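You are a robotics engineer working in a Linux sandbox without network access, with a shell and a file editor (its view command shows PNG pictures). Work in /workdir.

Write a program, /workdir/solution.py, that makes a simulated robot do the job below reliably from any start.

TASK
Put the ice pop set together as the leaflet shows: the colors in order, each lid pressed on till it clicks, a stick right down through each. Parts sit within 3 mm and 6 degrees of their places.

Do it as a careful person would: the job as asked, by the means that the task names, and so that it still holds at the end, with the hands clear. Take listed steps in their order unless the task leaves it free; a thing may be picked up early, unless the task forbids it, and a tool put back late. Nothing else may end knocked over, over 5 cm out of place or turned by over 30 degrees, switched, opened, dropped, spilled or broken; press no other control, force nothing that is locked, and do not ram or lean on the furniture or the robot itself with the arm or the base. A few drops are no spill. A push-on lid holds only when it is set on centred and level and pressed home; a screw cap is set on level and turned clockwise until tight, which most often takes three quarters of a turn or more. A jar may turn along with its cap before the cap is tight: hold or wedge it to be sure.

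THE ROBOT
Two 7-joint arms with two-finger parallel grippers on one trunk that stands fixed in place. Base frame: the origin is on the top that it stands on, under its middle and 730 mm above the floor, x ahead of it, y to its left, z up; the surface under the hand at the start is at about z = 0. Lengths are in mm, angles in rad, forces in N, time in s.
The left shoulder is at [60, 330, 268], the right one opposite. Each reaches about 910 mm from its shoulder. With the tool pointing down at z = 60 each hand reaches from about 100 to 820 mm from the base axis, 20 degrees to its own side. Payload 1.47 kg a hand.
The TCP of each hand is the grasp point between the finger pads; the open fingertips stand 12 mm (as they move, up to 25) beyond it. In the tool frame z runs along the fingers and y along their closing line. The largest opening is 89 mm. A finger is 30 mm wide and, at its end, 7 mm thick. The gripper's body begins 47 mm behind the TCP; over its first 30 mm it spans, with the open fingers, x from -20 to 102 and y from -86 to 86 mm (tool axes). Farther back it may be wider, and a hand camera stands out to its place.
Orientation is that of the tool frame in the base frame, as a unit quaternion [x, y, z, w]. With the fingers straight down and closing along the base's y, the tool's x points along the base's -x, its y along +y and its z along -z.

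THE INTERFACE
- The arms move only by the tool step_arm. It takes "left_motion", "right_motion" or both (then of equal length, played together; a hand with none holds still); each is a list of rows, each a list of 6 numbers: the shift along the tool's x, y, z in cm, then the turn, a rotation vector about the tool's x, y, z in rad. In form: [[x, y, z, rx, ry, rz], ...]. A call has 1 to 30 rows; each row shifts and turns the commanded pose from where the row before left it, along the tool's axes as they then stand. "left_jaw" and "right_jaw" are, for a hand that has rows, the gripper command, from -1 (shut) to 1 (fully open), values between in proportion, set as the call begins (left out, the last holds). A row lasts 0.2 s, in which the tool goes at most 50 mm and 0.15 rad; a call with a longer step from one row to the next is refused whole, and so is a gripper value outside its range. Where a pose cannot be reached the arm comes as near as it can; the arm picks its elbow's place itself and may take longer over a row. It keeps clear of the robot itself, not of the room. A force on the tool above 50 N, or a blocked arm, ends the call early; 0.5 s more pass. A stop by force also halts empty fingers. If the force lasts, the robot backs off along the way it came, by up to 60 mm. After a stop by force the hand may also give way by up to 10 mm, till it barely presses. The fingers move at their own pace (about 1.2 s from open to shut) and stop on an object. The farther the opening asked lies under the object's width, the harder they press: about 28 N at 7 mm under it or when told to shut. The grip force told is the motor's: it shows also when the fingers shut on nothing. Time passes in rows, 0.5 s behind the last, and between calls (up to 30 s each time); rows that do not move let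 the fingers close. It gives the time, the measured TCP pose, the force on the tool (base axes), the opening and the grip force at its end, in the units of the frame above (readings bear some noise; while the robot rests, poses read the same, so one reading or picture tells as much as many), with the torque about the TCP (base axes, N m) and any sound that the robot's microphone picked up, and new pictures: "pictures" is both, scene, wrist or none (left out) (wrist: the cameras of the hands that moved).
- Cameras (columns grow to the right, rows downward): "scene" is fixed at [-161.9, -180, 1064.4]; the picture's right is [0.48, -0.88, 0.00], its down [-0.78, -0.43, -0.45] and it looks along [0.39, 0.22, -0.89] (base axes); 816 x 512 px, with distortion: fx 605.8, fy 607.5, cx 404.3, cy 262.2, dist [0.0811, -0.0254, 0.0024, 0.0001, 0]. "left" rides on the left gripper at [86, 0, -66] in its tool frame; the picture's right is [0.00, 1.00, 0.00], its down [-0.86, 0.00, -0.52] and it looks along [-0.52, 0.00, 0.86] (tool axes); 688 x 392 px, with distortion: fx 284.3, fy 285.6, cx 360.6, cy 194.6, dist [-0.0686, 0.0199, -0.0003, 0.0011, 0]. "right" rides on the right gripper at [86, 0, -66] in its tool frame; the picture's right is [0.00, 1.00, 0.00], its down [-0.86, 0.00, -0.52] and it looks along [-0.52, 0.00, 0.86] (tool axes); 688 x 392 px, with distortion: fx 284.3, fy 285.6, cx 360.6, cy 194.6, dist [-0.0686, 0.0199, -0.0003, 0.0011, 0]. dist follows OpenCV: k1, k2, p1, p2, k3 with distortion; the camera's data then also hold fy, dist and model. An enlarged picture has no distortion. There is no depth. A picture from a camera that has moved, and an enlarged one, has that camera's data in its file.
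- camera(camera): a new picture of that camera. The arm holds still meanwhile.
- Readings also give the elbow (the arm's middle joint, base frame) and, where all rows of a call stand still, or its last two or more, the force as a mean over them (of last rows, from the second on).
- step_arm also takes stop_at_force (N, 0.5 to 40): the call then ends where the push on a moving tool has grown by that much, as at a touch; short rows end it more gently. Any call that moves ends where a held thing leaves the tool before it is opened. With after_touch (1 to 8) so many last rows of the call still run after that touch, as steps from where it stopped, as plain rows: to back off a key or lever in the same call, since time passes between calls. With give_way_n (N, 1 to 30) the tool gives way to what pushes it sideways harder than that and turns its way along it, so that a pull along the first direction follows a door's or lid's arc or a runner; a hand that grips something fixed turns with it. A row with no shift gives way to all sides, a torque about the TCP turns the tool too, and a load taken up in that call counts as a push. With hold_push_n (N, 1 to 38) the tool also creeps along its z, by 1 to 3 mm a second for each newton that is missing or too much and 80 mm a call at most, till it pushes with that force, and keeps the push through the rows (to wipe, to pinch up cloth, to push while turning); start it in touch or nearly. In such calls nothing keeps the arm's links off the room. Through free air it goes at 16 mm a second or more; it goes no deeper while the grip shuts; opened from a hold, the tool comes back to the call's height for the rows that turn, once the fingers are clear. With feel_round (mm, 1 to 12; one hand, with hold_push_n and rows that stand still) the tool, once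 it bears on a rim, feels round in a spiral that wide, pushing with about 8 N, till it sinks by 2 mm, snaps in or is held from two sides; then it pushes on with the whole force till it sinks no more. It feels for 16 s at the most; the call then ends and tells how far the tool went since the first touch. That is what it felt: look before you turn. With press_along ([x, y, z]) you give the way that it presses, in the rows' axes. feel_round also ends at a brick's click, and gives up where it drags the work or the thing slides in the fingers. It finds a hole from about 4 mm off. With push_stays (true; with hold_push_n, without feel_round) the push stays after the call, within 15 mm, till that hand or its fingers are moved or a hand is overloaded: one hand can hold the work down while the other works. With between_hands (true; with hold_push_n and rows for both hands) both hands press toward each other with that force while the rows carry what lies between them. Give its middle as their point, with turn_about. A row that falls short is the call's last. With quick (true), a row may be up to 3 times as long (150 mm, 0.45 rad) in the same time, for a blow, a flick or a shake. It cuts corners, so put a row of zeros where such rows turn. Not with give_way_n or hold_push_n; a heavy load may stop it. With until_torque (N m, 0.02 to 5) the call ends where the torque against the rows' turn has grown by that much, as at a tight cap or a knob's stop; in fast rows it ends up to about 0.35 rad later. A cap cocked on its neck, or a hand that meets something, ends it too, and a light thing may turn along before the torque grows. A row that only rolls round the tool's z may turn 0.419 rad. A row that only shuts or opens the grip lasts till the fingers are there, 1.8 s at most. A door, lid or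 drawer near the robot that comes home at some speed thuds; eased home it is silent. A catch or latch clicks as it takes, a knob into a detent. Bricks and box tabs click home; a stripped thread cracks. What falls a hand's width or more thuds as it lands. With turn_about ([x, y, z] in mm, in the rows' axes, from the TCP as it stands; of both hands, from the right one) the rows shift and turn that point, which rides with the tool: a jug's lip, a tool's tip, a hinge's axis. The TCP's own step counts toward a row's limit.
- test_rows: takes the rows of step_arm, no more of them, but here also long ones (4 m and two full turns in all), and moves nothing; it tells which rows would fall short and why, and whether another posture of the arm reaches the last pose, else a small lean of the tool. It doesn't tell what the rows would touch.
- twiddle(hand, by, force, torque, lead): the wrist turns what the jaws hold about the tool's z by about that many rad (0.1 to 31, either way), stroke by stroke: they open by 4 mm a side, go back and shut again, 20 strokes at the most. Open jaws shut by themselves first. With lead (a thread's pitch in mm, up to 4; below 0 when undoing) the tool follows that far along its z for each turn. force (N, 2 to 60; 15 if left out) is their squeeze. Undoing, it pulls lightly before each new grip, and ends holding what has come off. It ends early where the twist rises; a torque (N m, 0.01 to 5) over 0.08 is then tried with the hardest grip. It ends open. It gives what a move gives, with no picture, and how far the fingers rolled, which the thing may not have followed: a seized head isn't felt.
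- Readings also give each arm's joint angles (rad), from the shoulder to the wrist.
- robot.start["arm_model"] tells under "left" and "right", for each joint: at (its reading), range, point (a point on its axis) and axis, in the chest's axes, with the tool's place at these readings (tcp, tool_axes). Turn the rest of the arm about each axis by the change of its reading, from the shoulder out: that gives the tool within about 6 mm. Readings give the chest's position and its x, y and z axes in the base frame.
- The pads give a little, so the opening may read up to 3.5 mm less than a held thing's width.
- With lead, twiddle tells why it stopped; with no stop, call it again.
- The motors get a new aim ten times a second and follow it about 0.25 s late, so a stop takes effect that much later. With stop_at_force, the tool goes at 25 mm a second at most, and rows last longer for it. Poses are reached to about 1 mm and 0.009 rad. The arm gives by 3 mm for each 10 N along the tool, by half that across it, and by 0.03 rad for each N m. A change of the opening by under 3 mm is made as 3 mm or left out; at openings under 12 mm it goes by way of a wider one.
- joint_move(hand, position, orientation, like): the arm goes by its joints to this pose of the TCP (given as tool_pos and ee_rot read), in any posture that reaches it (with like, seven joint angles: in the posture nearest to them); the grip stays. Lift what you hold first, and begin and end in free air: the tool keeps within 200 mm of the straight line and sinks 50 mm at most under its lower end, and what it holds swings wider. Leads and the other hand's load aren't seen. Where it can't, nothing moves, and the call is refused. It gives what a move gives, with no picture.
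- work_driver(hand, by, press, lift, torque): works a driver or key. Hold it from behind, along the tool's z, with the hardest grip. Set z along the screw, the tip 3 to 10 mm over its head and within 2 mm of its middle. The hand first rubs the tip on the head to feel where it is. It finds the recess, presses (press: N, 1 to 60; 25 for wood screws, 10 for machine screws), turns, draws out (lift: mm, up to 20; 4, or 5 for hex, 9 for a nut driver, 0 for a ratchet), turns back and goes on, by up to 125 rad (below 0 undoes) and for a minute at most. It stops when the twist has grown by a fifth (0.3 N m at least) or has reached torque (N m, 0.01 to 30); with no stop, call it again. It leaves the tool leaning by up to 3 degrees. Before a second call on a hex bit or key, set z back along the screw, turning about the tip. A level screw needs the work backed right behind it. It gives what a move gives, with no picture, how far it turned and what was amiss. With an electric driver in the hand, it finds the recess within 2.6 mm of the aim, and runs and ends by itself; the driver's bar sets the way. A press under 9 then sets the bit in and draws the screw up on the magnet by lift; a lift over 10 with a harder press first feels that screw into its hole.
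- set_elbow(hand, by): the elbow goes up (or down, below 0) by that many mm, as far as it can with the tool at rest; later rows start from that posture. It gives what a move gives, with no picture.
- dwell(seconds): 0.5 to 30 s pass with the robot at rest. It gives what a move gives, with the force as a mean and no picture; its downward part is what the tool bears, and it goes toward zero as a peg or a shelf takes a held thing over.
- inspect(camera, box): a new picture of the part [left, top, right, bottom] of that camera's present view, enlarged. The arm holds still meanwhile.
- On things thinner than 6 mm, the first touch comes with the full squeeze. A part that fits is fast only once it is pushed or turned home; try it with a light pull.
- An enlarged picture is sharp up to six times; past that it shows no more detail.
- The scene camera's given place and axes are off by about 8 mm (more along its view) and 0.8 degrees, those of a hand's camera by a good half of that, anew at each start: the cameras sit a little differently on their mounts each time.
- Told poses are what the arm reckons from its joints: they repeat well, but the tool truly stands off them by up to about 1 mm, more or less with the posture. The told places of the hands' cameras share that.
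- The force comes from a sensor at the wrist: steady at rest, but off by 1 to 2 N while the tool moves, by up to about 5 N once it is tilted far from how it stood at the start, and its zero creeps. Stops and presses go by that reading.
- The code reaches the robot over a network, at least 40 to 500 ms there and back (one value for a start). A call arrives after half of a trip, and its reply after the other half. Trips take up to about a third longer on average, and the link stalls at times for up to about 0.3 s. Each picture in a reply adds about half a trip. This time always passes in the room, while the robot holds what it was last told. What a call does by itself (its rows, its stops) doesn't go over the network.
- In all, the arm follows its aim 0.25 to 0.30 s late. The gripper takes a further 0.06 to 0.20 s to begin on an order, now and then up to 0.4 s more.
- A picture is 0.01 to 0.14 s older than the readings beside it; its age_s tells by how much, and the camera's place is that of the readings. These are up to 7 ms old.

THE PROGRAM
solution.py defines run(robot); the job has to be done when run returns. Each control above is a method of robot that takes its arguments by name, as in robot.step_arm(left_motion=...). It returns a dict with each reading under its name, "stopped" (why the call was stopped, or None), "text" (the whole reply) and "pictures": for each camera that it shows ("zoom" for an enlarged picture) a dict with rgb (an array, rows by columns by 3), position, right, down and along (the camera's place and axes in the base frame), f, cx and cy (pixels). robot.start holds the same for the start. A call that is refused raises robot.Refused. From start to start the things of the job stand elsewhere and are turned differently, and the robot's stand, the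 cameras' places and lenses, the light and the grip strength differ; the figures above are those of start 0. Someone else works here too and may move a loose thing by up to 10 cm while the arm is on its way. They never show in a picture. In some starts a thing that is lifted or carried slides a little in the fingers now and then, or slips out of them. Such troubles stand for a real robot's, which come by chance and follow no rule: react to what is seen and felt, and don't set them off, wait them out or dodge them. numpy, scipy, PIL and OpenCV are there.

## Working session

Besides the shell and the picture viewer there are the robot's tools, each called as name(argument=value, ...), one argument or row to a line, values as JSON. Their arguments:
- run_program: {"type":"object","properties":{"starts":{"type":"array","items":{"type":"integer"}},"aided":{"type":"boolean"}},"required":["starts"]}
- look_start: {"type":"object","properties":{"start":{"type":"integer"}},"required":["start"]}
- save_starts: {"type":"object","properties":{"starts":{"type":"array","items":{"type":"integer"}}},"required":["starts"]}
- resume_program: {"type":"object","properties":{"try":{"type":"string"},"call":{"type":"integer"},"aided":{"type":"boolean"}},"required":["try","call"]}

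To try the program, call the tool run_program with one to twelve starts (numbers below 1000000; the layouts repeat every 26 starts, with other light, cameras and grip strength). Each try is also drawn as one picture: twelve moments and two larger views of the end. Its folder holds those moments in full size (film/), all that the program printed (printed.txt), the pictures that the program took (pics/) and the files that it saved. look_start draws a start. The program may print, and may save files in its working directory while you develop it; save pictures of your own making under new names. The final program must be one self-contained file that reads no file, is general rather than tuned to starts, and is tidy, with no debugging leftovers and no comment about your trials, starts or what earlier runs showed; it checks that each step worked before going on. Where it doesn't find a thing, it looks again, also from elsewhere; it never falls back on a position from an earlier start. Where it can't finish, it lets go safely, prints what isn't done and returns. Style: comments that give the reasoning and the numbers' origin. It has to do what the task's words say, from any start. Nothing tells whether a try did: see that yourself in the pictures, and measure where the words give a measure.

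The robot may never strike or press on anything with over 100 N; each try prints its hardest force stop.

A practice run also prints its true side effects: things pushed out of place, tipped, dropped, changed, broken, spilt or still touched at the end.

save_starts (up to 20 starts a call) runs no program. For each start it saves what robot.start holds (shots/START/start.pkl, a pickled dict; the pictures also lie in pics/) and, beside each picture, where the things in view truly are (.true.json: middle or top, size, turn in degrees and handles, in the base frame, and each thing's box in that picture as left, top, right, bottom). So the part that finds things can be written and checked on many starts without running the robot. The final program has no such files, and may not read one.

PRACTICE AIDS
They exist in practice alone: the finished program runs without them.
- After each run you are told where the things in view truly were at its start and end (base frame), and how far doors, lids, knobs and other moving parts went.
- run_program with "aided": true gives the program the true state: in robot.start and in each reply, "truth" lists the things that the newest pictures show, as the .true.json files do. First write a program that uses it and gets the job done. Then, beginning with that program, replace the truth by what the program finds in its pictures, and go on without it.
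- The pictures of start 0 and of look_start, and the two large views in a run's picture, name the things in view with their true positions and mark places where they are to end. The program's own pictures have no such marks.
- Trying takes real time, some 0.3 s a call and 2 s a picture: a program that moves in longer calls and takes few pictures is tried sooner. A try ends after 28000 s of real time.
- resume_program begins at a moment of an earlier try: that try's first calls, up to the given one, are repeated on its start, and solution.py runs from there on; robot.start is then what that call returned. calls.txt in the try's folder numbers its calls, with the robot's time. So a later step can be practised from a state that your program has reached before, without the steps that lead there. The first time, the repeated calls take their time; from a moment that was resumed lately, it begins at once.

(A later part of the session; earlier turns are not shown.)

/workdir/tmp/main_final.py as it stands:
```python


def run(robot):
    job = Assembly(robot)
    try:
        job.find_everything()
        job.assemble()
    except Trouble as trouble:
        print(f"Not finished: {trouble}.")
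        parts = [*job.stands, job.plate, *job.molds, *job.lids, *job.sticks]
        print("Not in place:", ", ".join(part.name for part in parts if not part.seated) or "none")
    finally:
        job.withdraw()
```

```bash
cd /workdir; python tmp/sm.py 072 | grep -v "NUDGE" | sed 's/ \[[0-9., ]*, [0-9.]*, [0-9.]*, [0-9.]*\]$//' | cut -c1-420; grep -c "^rock" runs/072*/log.txt; grep -h "15.0} stopped" runs/072*/log.txt | cut -c1-100
```

```text
072_start153:  cal:plate 4 0.95 cal:plate 4 0.97 survey#61 a> a< rP> [#139 rack plate DROP] rP> rM< oM> yM> gM<-30 pM> rL< oL> [#409 orange lid missing] oL>-30~ oL> yL< gL< [#571 green lid misfit] pL> i> i> i> i> i>
  SEEN right [-0.64, 0.67] [-0.23, 2.51] [-0.54, 1.35] [-0.2, 1.14] [-0.41, 2.74]
  SEEN right [-0.61, -0.76] [0.34, -1.15] [-0.1, -1.34] [-0.32, -0.78] [0.57, -0.83]
  SEEN right [-0.52, -0.82] [0.49, -1.21] [0.94, 0.64] [-0.23, -0.86] [0.67, -0.91]
  low: id stand 0.48/0.49; #83 stand 0.50; #565 green lid 0.47; #578 green lid 0.51
   t 1474.2 cpu 154
072_start154:  cal:plate 4 0.99 cal:plate 4 0.98 survey#73 a< a> rP< rM>15 [#178 red mold missing] rM>22~ rM>37~! rM>-15 oM> yM<-30 gM< pM< rL< oL<15~ oL< yL<-30~ yL> gL< pL<-23~ pL< i> i> i> i< i<
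  SEEN left [0.2, 0.04] [1.09, 0.18] [1.43, -1.14] [0.34, -2.2] [-0.42, -1.65]
  SEEN left [0.07, 0.05] [1.04, 0.3] [0.33, 0.85] [-0.08, 0.18] [-0.26, -0.77]
  low: #90 stand 0.52; #90 stand 0.45; #263 red mold 0.43
   t 1462.4 cpu 142
072_start155:  cal:plate 4 0.98 cal:plate 4 0.97 survey#65 a> a< rP> rM<-15 oM< yM> gM> pM< rL< oL>-30~ oL< yL> gL<-23~ gL< pL> i> i> i> i> i>
  SEEN right [-0.69, 1.66] [-1.55, 1.57] [-0.84, 0.6] [0.22, 1.8] [-1.91, 2.2]
  SEEN right [0.16, -0.17] [-1.04, 0.11] [-0.75, 0.49] [-0.04, 1.18] [-0.65, 0.95]
  low: #89 stand 0.46; #119 stand 0.53
   t 1233.1 cpu 116
072_start156:  cal:plate 4 0.99 cal:plate 4 0.98 survey#68 a<-15 a< rP> rM< oM> yM<-23 gM>-23 pM> rL< [#337 red lid misfit] oL>-30~ oL< yL>-23~ yL< [#490 yellow lid misfit] gL< [#530 green lid DROP] gL< pL> i> i> i> i> i>
  SEEN right [0.4, 2.94] [-0.72, 1.25] [-0.56, 3.17] [-1.95, 1.53] [-0.53, 2.33]
  SEEN right [-0.79, 0.35] [-0.63, 0.57] [-0.64, 2.63] [-0.14, 0.17] [-0.82, 0.25]
  SEEN right [-0.81, -0.24] [-0.49, -0.04] [-0.38, -0.81] [-0.16, -0.37] [-0.95, -0.34]
  low: id stand 0.48/0.52; id stand 0.49/0.33; #111 stand 0.54; #111 stand 0.54; #111 stand 0.51; #111 stand 0.46
   t 1690.0 cpu 132
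072_start157:  cal:plate 4 0.94 cal:plate 4 0.96 survey#65 a<-15 a>-30 rP> rM> [#158 red mold missing] oM<-30 yM< rM<37~ rM> gM> pM>15 rL< [#377 red lid misfit] oL>-30~ oL< yL>-30~ yL< gL< pL> i> i> i> i> i<
  SEEN left [-1.81, 1.34] [-1.46, 1.38] [0.22, 2.99] [0.98, 2.94] [-1.11, 1.99]
  SEEN left [-0.31, 1.27] [-0.98, 1.7] [-0.34, 2.06] [0.52, 1.96] [-0.22, 1.87]
  SEEN left [0.97, 0.92] [0.23, 2.35] [0.24, 1.71] [1.22, 1.16] [0.65, 1.26]
  SEEN left [0.98, 0.65] [0.86, 0.6] [0.77, 0.19] [1.81, 0.19] [0.05, -0.03]
  SEEN left [1.0, 0.66] [0.83, 0.61] [0.76, 0.19] [-0.12, -0.25] [0.0, -0.1]
   t 1542.2 cpu 143
072_start158:  cal:plate 4 0.99 cal:plate 4 0.99 survey#64 a> a< rP> rM> oM> yM> gM< pM< rL< oL>-30~ oL< yL<-23~ [#417 yellow lid missing] yL<23~ yL< gL>-30~ gL< pL> i> i> i> i> i>
  SEEN right [-0.79, 0.58] [-0.11, 1.4] [-1.05, 0.82] [1.79, -0.32] [1.94, 1.03]
  SEEN right [-0.63, 0.15] [0.07, 0.11] [0.56, -0.27] [-1.12, -0.94] [0.0, -1.07]
  SEEN right [-0.7, 0.04] [0.02, 0.01] [0.46, -0.43] [0.16, -0.67] [-0.14, -1.16]
  low: #118 stand 0.52; #118 stand 0.51
   t 1426.5 cpu 133
072_start159:  cal:plate 4 1.00 cal:plate 4 1.00 survey#70 a< a< [#112 stand DROP] a> rP< [#181 rack plate DROP] rP< rM<-23 oM<15 yM> gM>-30 pM> rL> oL> yL> gL< pL> i> i> i> i> i>
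  SEEN right [0.62, -0.02] [-0.37, -0.21] [0.12, -0.48] [1.06, -1.28] [-0.37, -0.03]
  SEEN right [0.69, 0.03] [-0.28, -0.14] [0.24, -0.39] [-0.55, -0.54] [-0.2, 0.13]
  low: id stand 0.48/0.40; #92 stand 0.47; id stand 0.44/0.69; #158 stand 0.44
   t 1266.6 cpu 154
072_start160:  cal:plate 4 0.96 cal:plate 4 0.98 survey#68 a< a< [#108 stand DROP] a>~! a>60~! a>15 rP> rM<-23 oM> [#289 orange mold missing] yM<-15 gM< pM< oM<~ oM<22~ oM<37~ oM> rL> oL<-30~ oL< yL< gL> [#669 green lid missing] gL>-30~ [#731 fingers did not shut on green lid as they should] gL>60~? [#739 right hand cannot get down to green lid] gL<-30~ [#757 green lid DROP] gL<-30~? [#764 left hand cannot get down t
  END #810 <run_path>.Blocked: no hand can take the green lid to its place
  low: #155 stand 0.54; #182 stand 0.38; #182 stand 0.34; #209 stand 0.54
   t 1460.9 cpu 221
072_start161:  cal:plate 4 0.99 cal:plate 4 0.98 survey#64 a>15 a< rP> rM>? [#165 right hand cannot get down to red mold] rM> oM< yM> gM<-30 pM< rL< oL> yL>-23~ yL< [#456 yellow lid misfit] gL>-30~ gL< pL> i> i> i> i> i>
  SEEN right [-1.01, 2.58] [-1.36, 0.74] [-1.35, 1.37] [-0.32, -0.38] [0.4, -0.88]
  SEEN right [-0.0, -0.34] [0.61, -0.2] [-0.67, 0.84] [-0.32, -0.09] [0.28, -0.59]
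  low: #87 stand 0.49; #505 green lid 0.39
   t 1438.4 cpu 120
072_start162:  cal:plate 4 0.99 cal:plate 4 1.00 survey#66 a<-15 a<! rP<! [#157 rack plate DROP] rP<45~ [#211 rack plate does not lie in hand as it should] rP<! rM> oM>-30 yM> gM>-23 [#385 green mold missing] gM>-23 pM<-30 rL> [#505 red lid misfit] oL> yL> [#594 yellow lid DROP] yL> [#629 yellow lid DROP] yL> gL> pL> [#753 purple lid misfit] i> i> i> i> [#883 stick misfit] i>
  SEEN right [-1.46, -0.74] [-0.89, -0.81] [-0.44, -0.45] [-0.9, 1.67] [-0.34, 0.75]
  SEEN right [-1.11, 0.82] [-1.54, 0.68] [0.2, 0.65] [-1.14, -0.64] [-0.73, -0.84]
  SEEN right [1.2, -1.27] [-1.38, -1.71] [0.22, -0.67] [0.22, -0.17] [-0.73, -1.57]
  SEEN right [0.15, 0.33] [0.26, 0.12] [0.21, -0.54] [0.24, -0.15] [-1.21, 1.38]
  SEEN right [-0.08, 0.22] [0.08, 0.01] [0.01, -0.71] [0.03, -0.35] [1.97, 1.18]
  SEEN right [-0.17, 0.35] [0.01, 0.21] [-0.06, -0.33] [-0.01, 0.13] [-0.45, -1.45]
  low: id stand 0.42/0.42; id stand 0.44/0.48; id stand 0.43/0.44; #93 stand 0.54
   t 1827.1 cpu 214
runs/072_start153/log.txt:0
runs/072_start154/log.txt:0
runs/072_start155/log.txt:0
runs/072_start156/log.txt:0
runs/072_start157/log.txt:0
runs/072_start158/log.txt:0
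runs/072_start159/log.txt:0
runs/072_start160/log.txt:0
runs/072_start161/log.txt:0
runs/072_start162/log.txt:0
```

```bash
cd /workdir; ls; wc -l src/*.py; cat final.sh; tail -60 runs/072_start160/log.txt
```

```text
build.sh
final.sh
lib0.py
pics
probe.py
runs
shots
solution.py
src
start0
tmp
   341 src/a_geometry.py
   225 src/b_vision.py
   184 src/c_fitting.py
   149 src/d_finding.py
   238 src/e_arms.py
   251 src/f_robot.py
   291 src/g_survey.py
   294 src/h_planning.py
   380 src/i_handling.py
   186 src/k_job.py
    75 src/z_dev.py
  2614 total
#!/bin/bash
cd /workdir
python - <<'PY'
import ast,glob,re
src=''.join(open(f).read() for f in sorted(glob.glob('src/[a-y]_*.py')))+open('tmp/main_final.py').read()
lines=src.split('\n'); drop=set()
for n in ast.walk(ast.parse(src)):
    if isinstance(n,ast.Expr) and isinstance(n.value,ast.Call) and getattr(n.value.func,'id','') in('note','keep','keep_case','checkpoint'):
        drop|=set(range(n.lineno-1,n.end_lineno))
out='\n'.join(l for k,l in enumerate(lines) if k not in drop)
ast.parse(out); open('solution.py','w').write(out)
PY
python -m pyflakes solution.py; wc -l solution.py
   #775 inspect right [276, 108, 460, 212]
measure purple lid share 0.90 pose [360.0, -223.7, 0.0, -0.0, -0.0, -0.0] change [0.8, 1.2, 0.0, -0.0, 0.0, -0.0]
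      fit picture 153
   #776 t=1414.3 joint r [360.4, -224.3, 134.3] F [-0.3, -0.1, -0.2] gap 31.7 q [0.33, -0.38, 0.01, 2.7, 0.0, 0.82, 0.34]   
test_rows every row is in reach
   #778 t=1418.9 step_ r [359.5, -223.6, 55.7] F [-0.1, 0.2, -0.4] gap 31.7 q [0.33, -0.15, 0.02, 2.79, 0.0, 0.5, 0.34] {'stop_at_force': 15.0}  
   #779 inspect right [245, 151, 500, 296]
measure purple lid share 0.91 pose [359.9, -223.6, 0.1, -0.0, -0.0, -0.0] change [-0.1, 0.1, 0.1, 0.0, -0.0, -0.0]
      fit picture 154
   #780 t=1420.9 step_ r [360.2, -223.1, 37.1] F [-0.1, 0.1, -0.2] gap 31.7 q [0.33, -0.07, 0.02, 2.79, 0.0, 0.43, 0.34] {'stop_at_force': 5.0}  
   #781 t=1422.6 step_ r [360.4, -223.1, 37.4] F [-0.1, 0.1, 0.7] gap 15.8 q [0.33, -0.07, 0.02, 2.79, 0.0, 0.43, 0.33] {'right_jaw': -1.0}  
   #782 t=1425.1 step_ r [360.2, -223.6, 137.7] F [-0.1, 0.2, -0.4] gap 15.8 q [0.32, -0.39, 0.02, 2.7, 0.01, 0.83, 0.33]   
vantage [-50.0, 0.0, 0.0] 0.78 29.95
   #783 t=1427.1 joint r [288.4, 8.0, 172.0] F [0.0, 0.1, -0.4] gap 15.8 q [0.92, -0.13, 0.05, 2.36, 0.01, 0.92, -0.49]   
   #785 inspect right [246, 35, 492, 175]
measure purple mold share 0.99 pose [294.9, 54.7, 20.0, -66.8, 0.0, -0.0] change [2.8, -0.5, -0.0, 0.0, -0.0, -0.0]
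      fit picture 155
vantage [-50.0, 0.0, 0.0] 0.91 28.35
   #786 t=1429.8 joint r [289.0, 7.1, 172.0] F [-0.1, 0.1, -0.3] gap 15.8 q [0.92, -0.14, 0.05, 2.36, 0.01, 0.92, -0.48]   
   #788 inspect right [235, 170, 514, 329]
measure purple lid share 0.94 pose [288.7, 6.8, 134.9, 82.6, 0.1, 0.2] change [-0.2, -0.2, 0.3, 0.0, -0.2, -0.1]
      fit picture 156
   #789 t=1432.6 joint r [295.2, 55.0, 172.2] F [0.0, 0.0, -0.2] gap 15.8 q [0.94, 0.0, 0.08, 2.21, -0.0, 0.93, -0.43]   
test_rows every row is in reach
   #791 t=1434.8 step_ r [295.1, 54.7, 151.0] F [-0.1, 0.5, -0.1] gap 15.8 q [0.94, 0.03, 0.09, 2.24, -0.01, 0.87, -0.42] {'stop_at_force': 15.0}  
   #792 t=1436.6 step_ r [295.0, 54.7, 135.3] F [0.1, 0.2, 0.0] gap 15.8 q [0.93, 0.06, 0.09, 2.26, -0.01, 0.82, -0.42] {'stop_at_force': 5.0} stopped in row 5 (right hand): the force on the tool changed by as much as  
   #793 t=1438.5 step_ r [295.1, 55.6, 129.7] F [0.1, 0.3, 0.4] gap 15.8 q [0.93, 0.07, 0.09, 2.26, -0.01, 0.81, -0.42] {'stop_at_force': 5.0} stopped in row 6 (right hand): the force on the tool changed by as much as  
   #794 t=1439.8 step_ r [295.5, 55.5, 129.7] F [0.1, 0.2, 1.0] gap 15.8 q [0.93, 0.07, 0.09, 2.26, -0.01, 0.8, -0.42] {'stop_at_force': 5.0} stopped in row 3 (right hand): the force on the tool changed by as much as  
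touch purple lid off [0.4, 0.56, 1.57]
   #795 t=1441.2 step_ r [294.9, 55.1, 129.7] F [0.2, 0.2, 2.9] gap 15.8 q [0.93, 0.07, 0.09, 2.26, -0.01, 0.8, -0.42]   
   #796 t=1442.5 step_ r [295.8, 56.1, 129.7] F [-0.7, -0.9, 6.2] gap 15.8 q [0.93, 0.07, 0.09, 2.26, -0.01, 0.8, -0.42]   
   #797 t=1443.9 step_ r [295.9, 55.9, 129.6] F [-0.7, -0.2, 7.5] gap 15.8 q [0.93, 0.07, 0.09, 2.26, -0.01, 0.8, -0.42]   
   #798 t=1445.2 step_ r [295.9, 55.8, 129.5] F [-0.3, 0.0, 10.4] gap 15.8 q [0.93, 0.07, 0.09, 2.27, -0.01, 0.79, -0.42]   
   #799 t=1446.5 step_ r [295.9, 55.7, 129.5] F [0.2, 0.3, 11.5] gap 15.8 q [0.93, 0.07, 0.09, 2.27, -0.01, 0.79, -0.42]   
   #800 t=1447.9 step_ r [296.0, 56.3, 129.4] F [-0.4, -0.7, 15.1] gap 15.8 q [0.93, 0.08, 0.09, 2.26, -0.01, 0.8, -0.42]   
   #801 t=1449.3 step_ r [295.9, 56.4, 129.4] F [0.2, -0.6, 16.4] gap 15.8 q [0.93, 0.08, 0.09, 2.26, -0.01, 0.8, -0.42]   
   #802 t=1450.6 step_ r [295.7, 55.5, 128.6] F [0.4, 0.5, 17.2] gap 15.8 q [0.93, 0.07, 0.09, 2.27, -0.01, 0.79, -0.42]   ['heard: snap']
   #803 t=1452.0 step_ r [295.4, 55.0, 128.6] F [1.4, 2.3, 13.4] gap 15.8 q [0.93, 0.07, 0.09, 2.27, -0.01, 0.79, -0.42]   
   #804 t=1453.3 step_ r [295.2, 55.1, 128.7] F [1.7, 1.7, 10.0] gap 15.8 q [0.93, 0.07, 0.1, 2.26, -0.01, 0.8, -0.42]   
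   #805 t=1454.8 step_ r [295.3, 54.9, 128.2] F [1.3, 1.4, 7.5] gap 15.8 q [0.93, 0.07, 0.1, 2.26, -0.0, 0.8, -0.42]   
   #806 t=1456.1 step_ r [295.0, 54.9, 128.3] F [1.0, 0.5, 5.0] gap 15.8 q [0.93, 0.08, 0.1, 2.26, -0.0, 0.81, -0.42]   
   #807 t=1457.5 step_ r [294.9, 55.0, 128.3] F [0.0, -0.3, 2.6] gap 15.8 q [0.93, 0.08, 0.1, 2.26, -0.01, 0.81, -0.42]   
   #808 t=1459.0 step_ r [294.8, 55.2, 128.1] F [-0.1, 0.3, 2.8] gap 25.7 q [0.93, 0.08, 0.1, 2.26, -0.01, 0.81, -0.42] {'right_jaw': -0.4144144144144144}  
   #809 t=1460.9 step_ r [295.1, 53.9, 175.0] F [0.4, 0.4, 0.0] gap 26.1 q [0.92, -0.0, 0.1, 2.2, 0.0, 0.94, -0.43]   
   #810 inspect right [258, 131, 482, 258]
measure purple lid share 0.94 pose [295.8, 54.2, 91.1, 82.6, 0.0, 0.0] change [-0.2, -1.2, 0.1, -0.0, -0.0, 0.0]
      fit picture 157
placed purple lid off seat [0.8, 0.6, 0.0, 149.4, 0.0, -0.0] in tray [101.8, 1.0, 91.0, 179.6, 0.0, 0.0]
CHECKPOINT 810 purple lid t 1460.9 cpu 221
Traceback (most recent call last):
  File "solution.py", line 2626, in run
    w.assemble(); w.withdraw()
    ~~~~~~~~~~^^
  File "solution.py", line 2472, in assemble
    part, plan = self.next_move(to_do)
                 ~~~~~~~~~~~~~~^^^^^^^
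  File "solution.py", line 2410, in next_move
    raise Blocked(f"no hand can take the {parts[0].name} to its place")
<run_path>.Blocked: no hand can take the green lid to its place
```

```bash
cd /workdir; ls runs/072_start160 | head -50; ls runs/072_start160/pics | tail -30
```

```text
calls.txt
cases
cp_068.pkl
cp_094.pkl
cp_133.pkl
cp_163.pkl
cp_190.pkl
cp_217.pkl
cp_245.pkl
cp_274.pkl
cp_323.pkl
cp_353.pkl
cp_381.pkl
cp_408.pkl
cp_432.pkl
cp_454.pkl
cp_477.pkl
cp_510.pkl
cp_554.pkl
cp_581.pkl
cp_617.pkl
cp_653.pkl
cp_714.pkl
cp_733.pkl
cp_742.pkl
cp_759.pkl
cp_767.pkl
cp_810.pkl
film
film.png
fits
log.txt
pics
printed.txt
solution.py
survey.pkl
757_zoom.json
757_zoom.png
760_zoom.json
760_zoom.png
763_zoom.json
763_zoom.png
766_zoom.json
766_zoom.png
775_zoom.json
775_zoom.png
781_zoom.json
781_zoom.png
791_zoom.json
791_zoom.png
803_zoom.json
803_zoom.png
808_zoom.json
808_zoom.png
817_zoom.json
817_zoom.png
829_zoom.json
829_zoom.png
833_zoom.json
833_zoom.png
839_zoom.json
839_zoom.png
842_zoom.json
842_zoom.png
865_zoom.json
865_zoom.png
```

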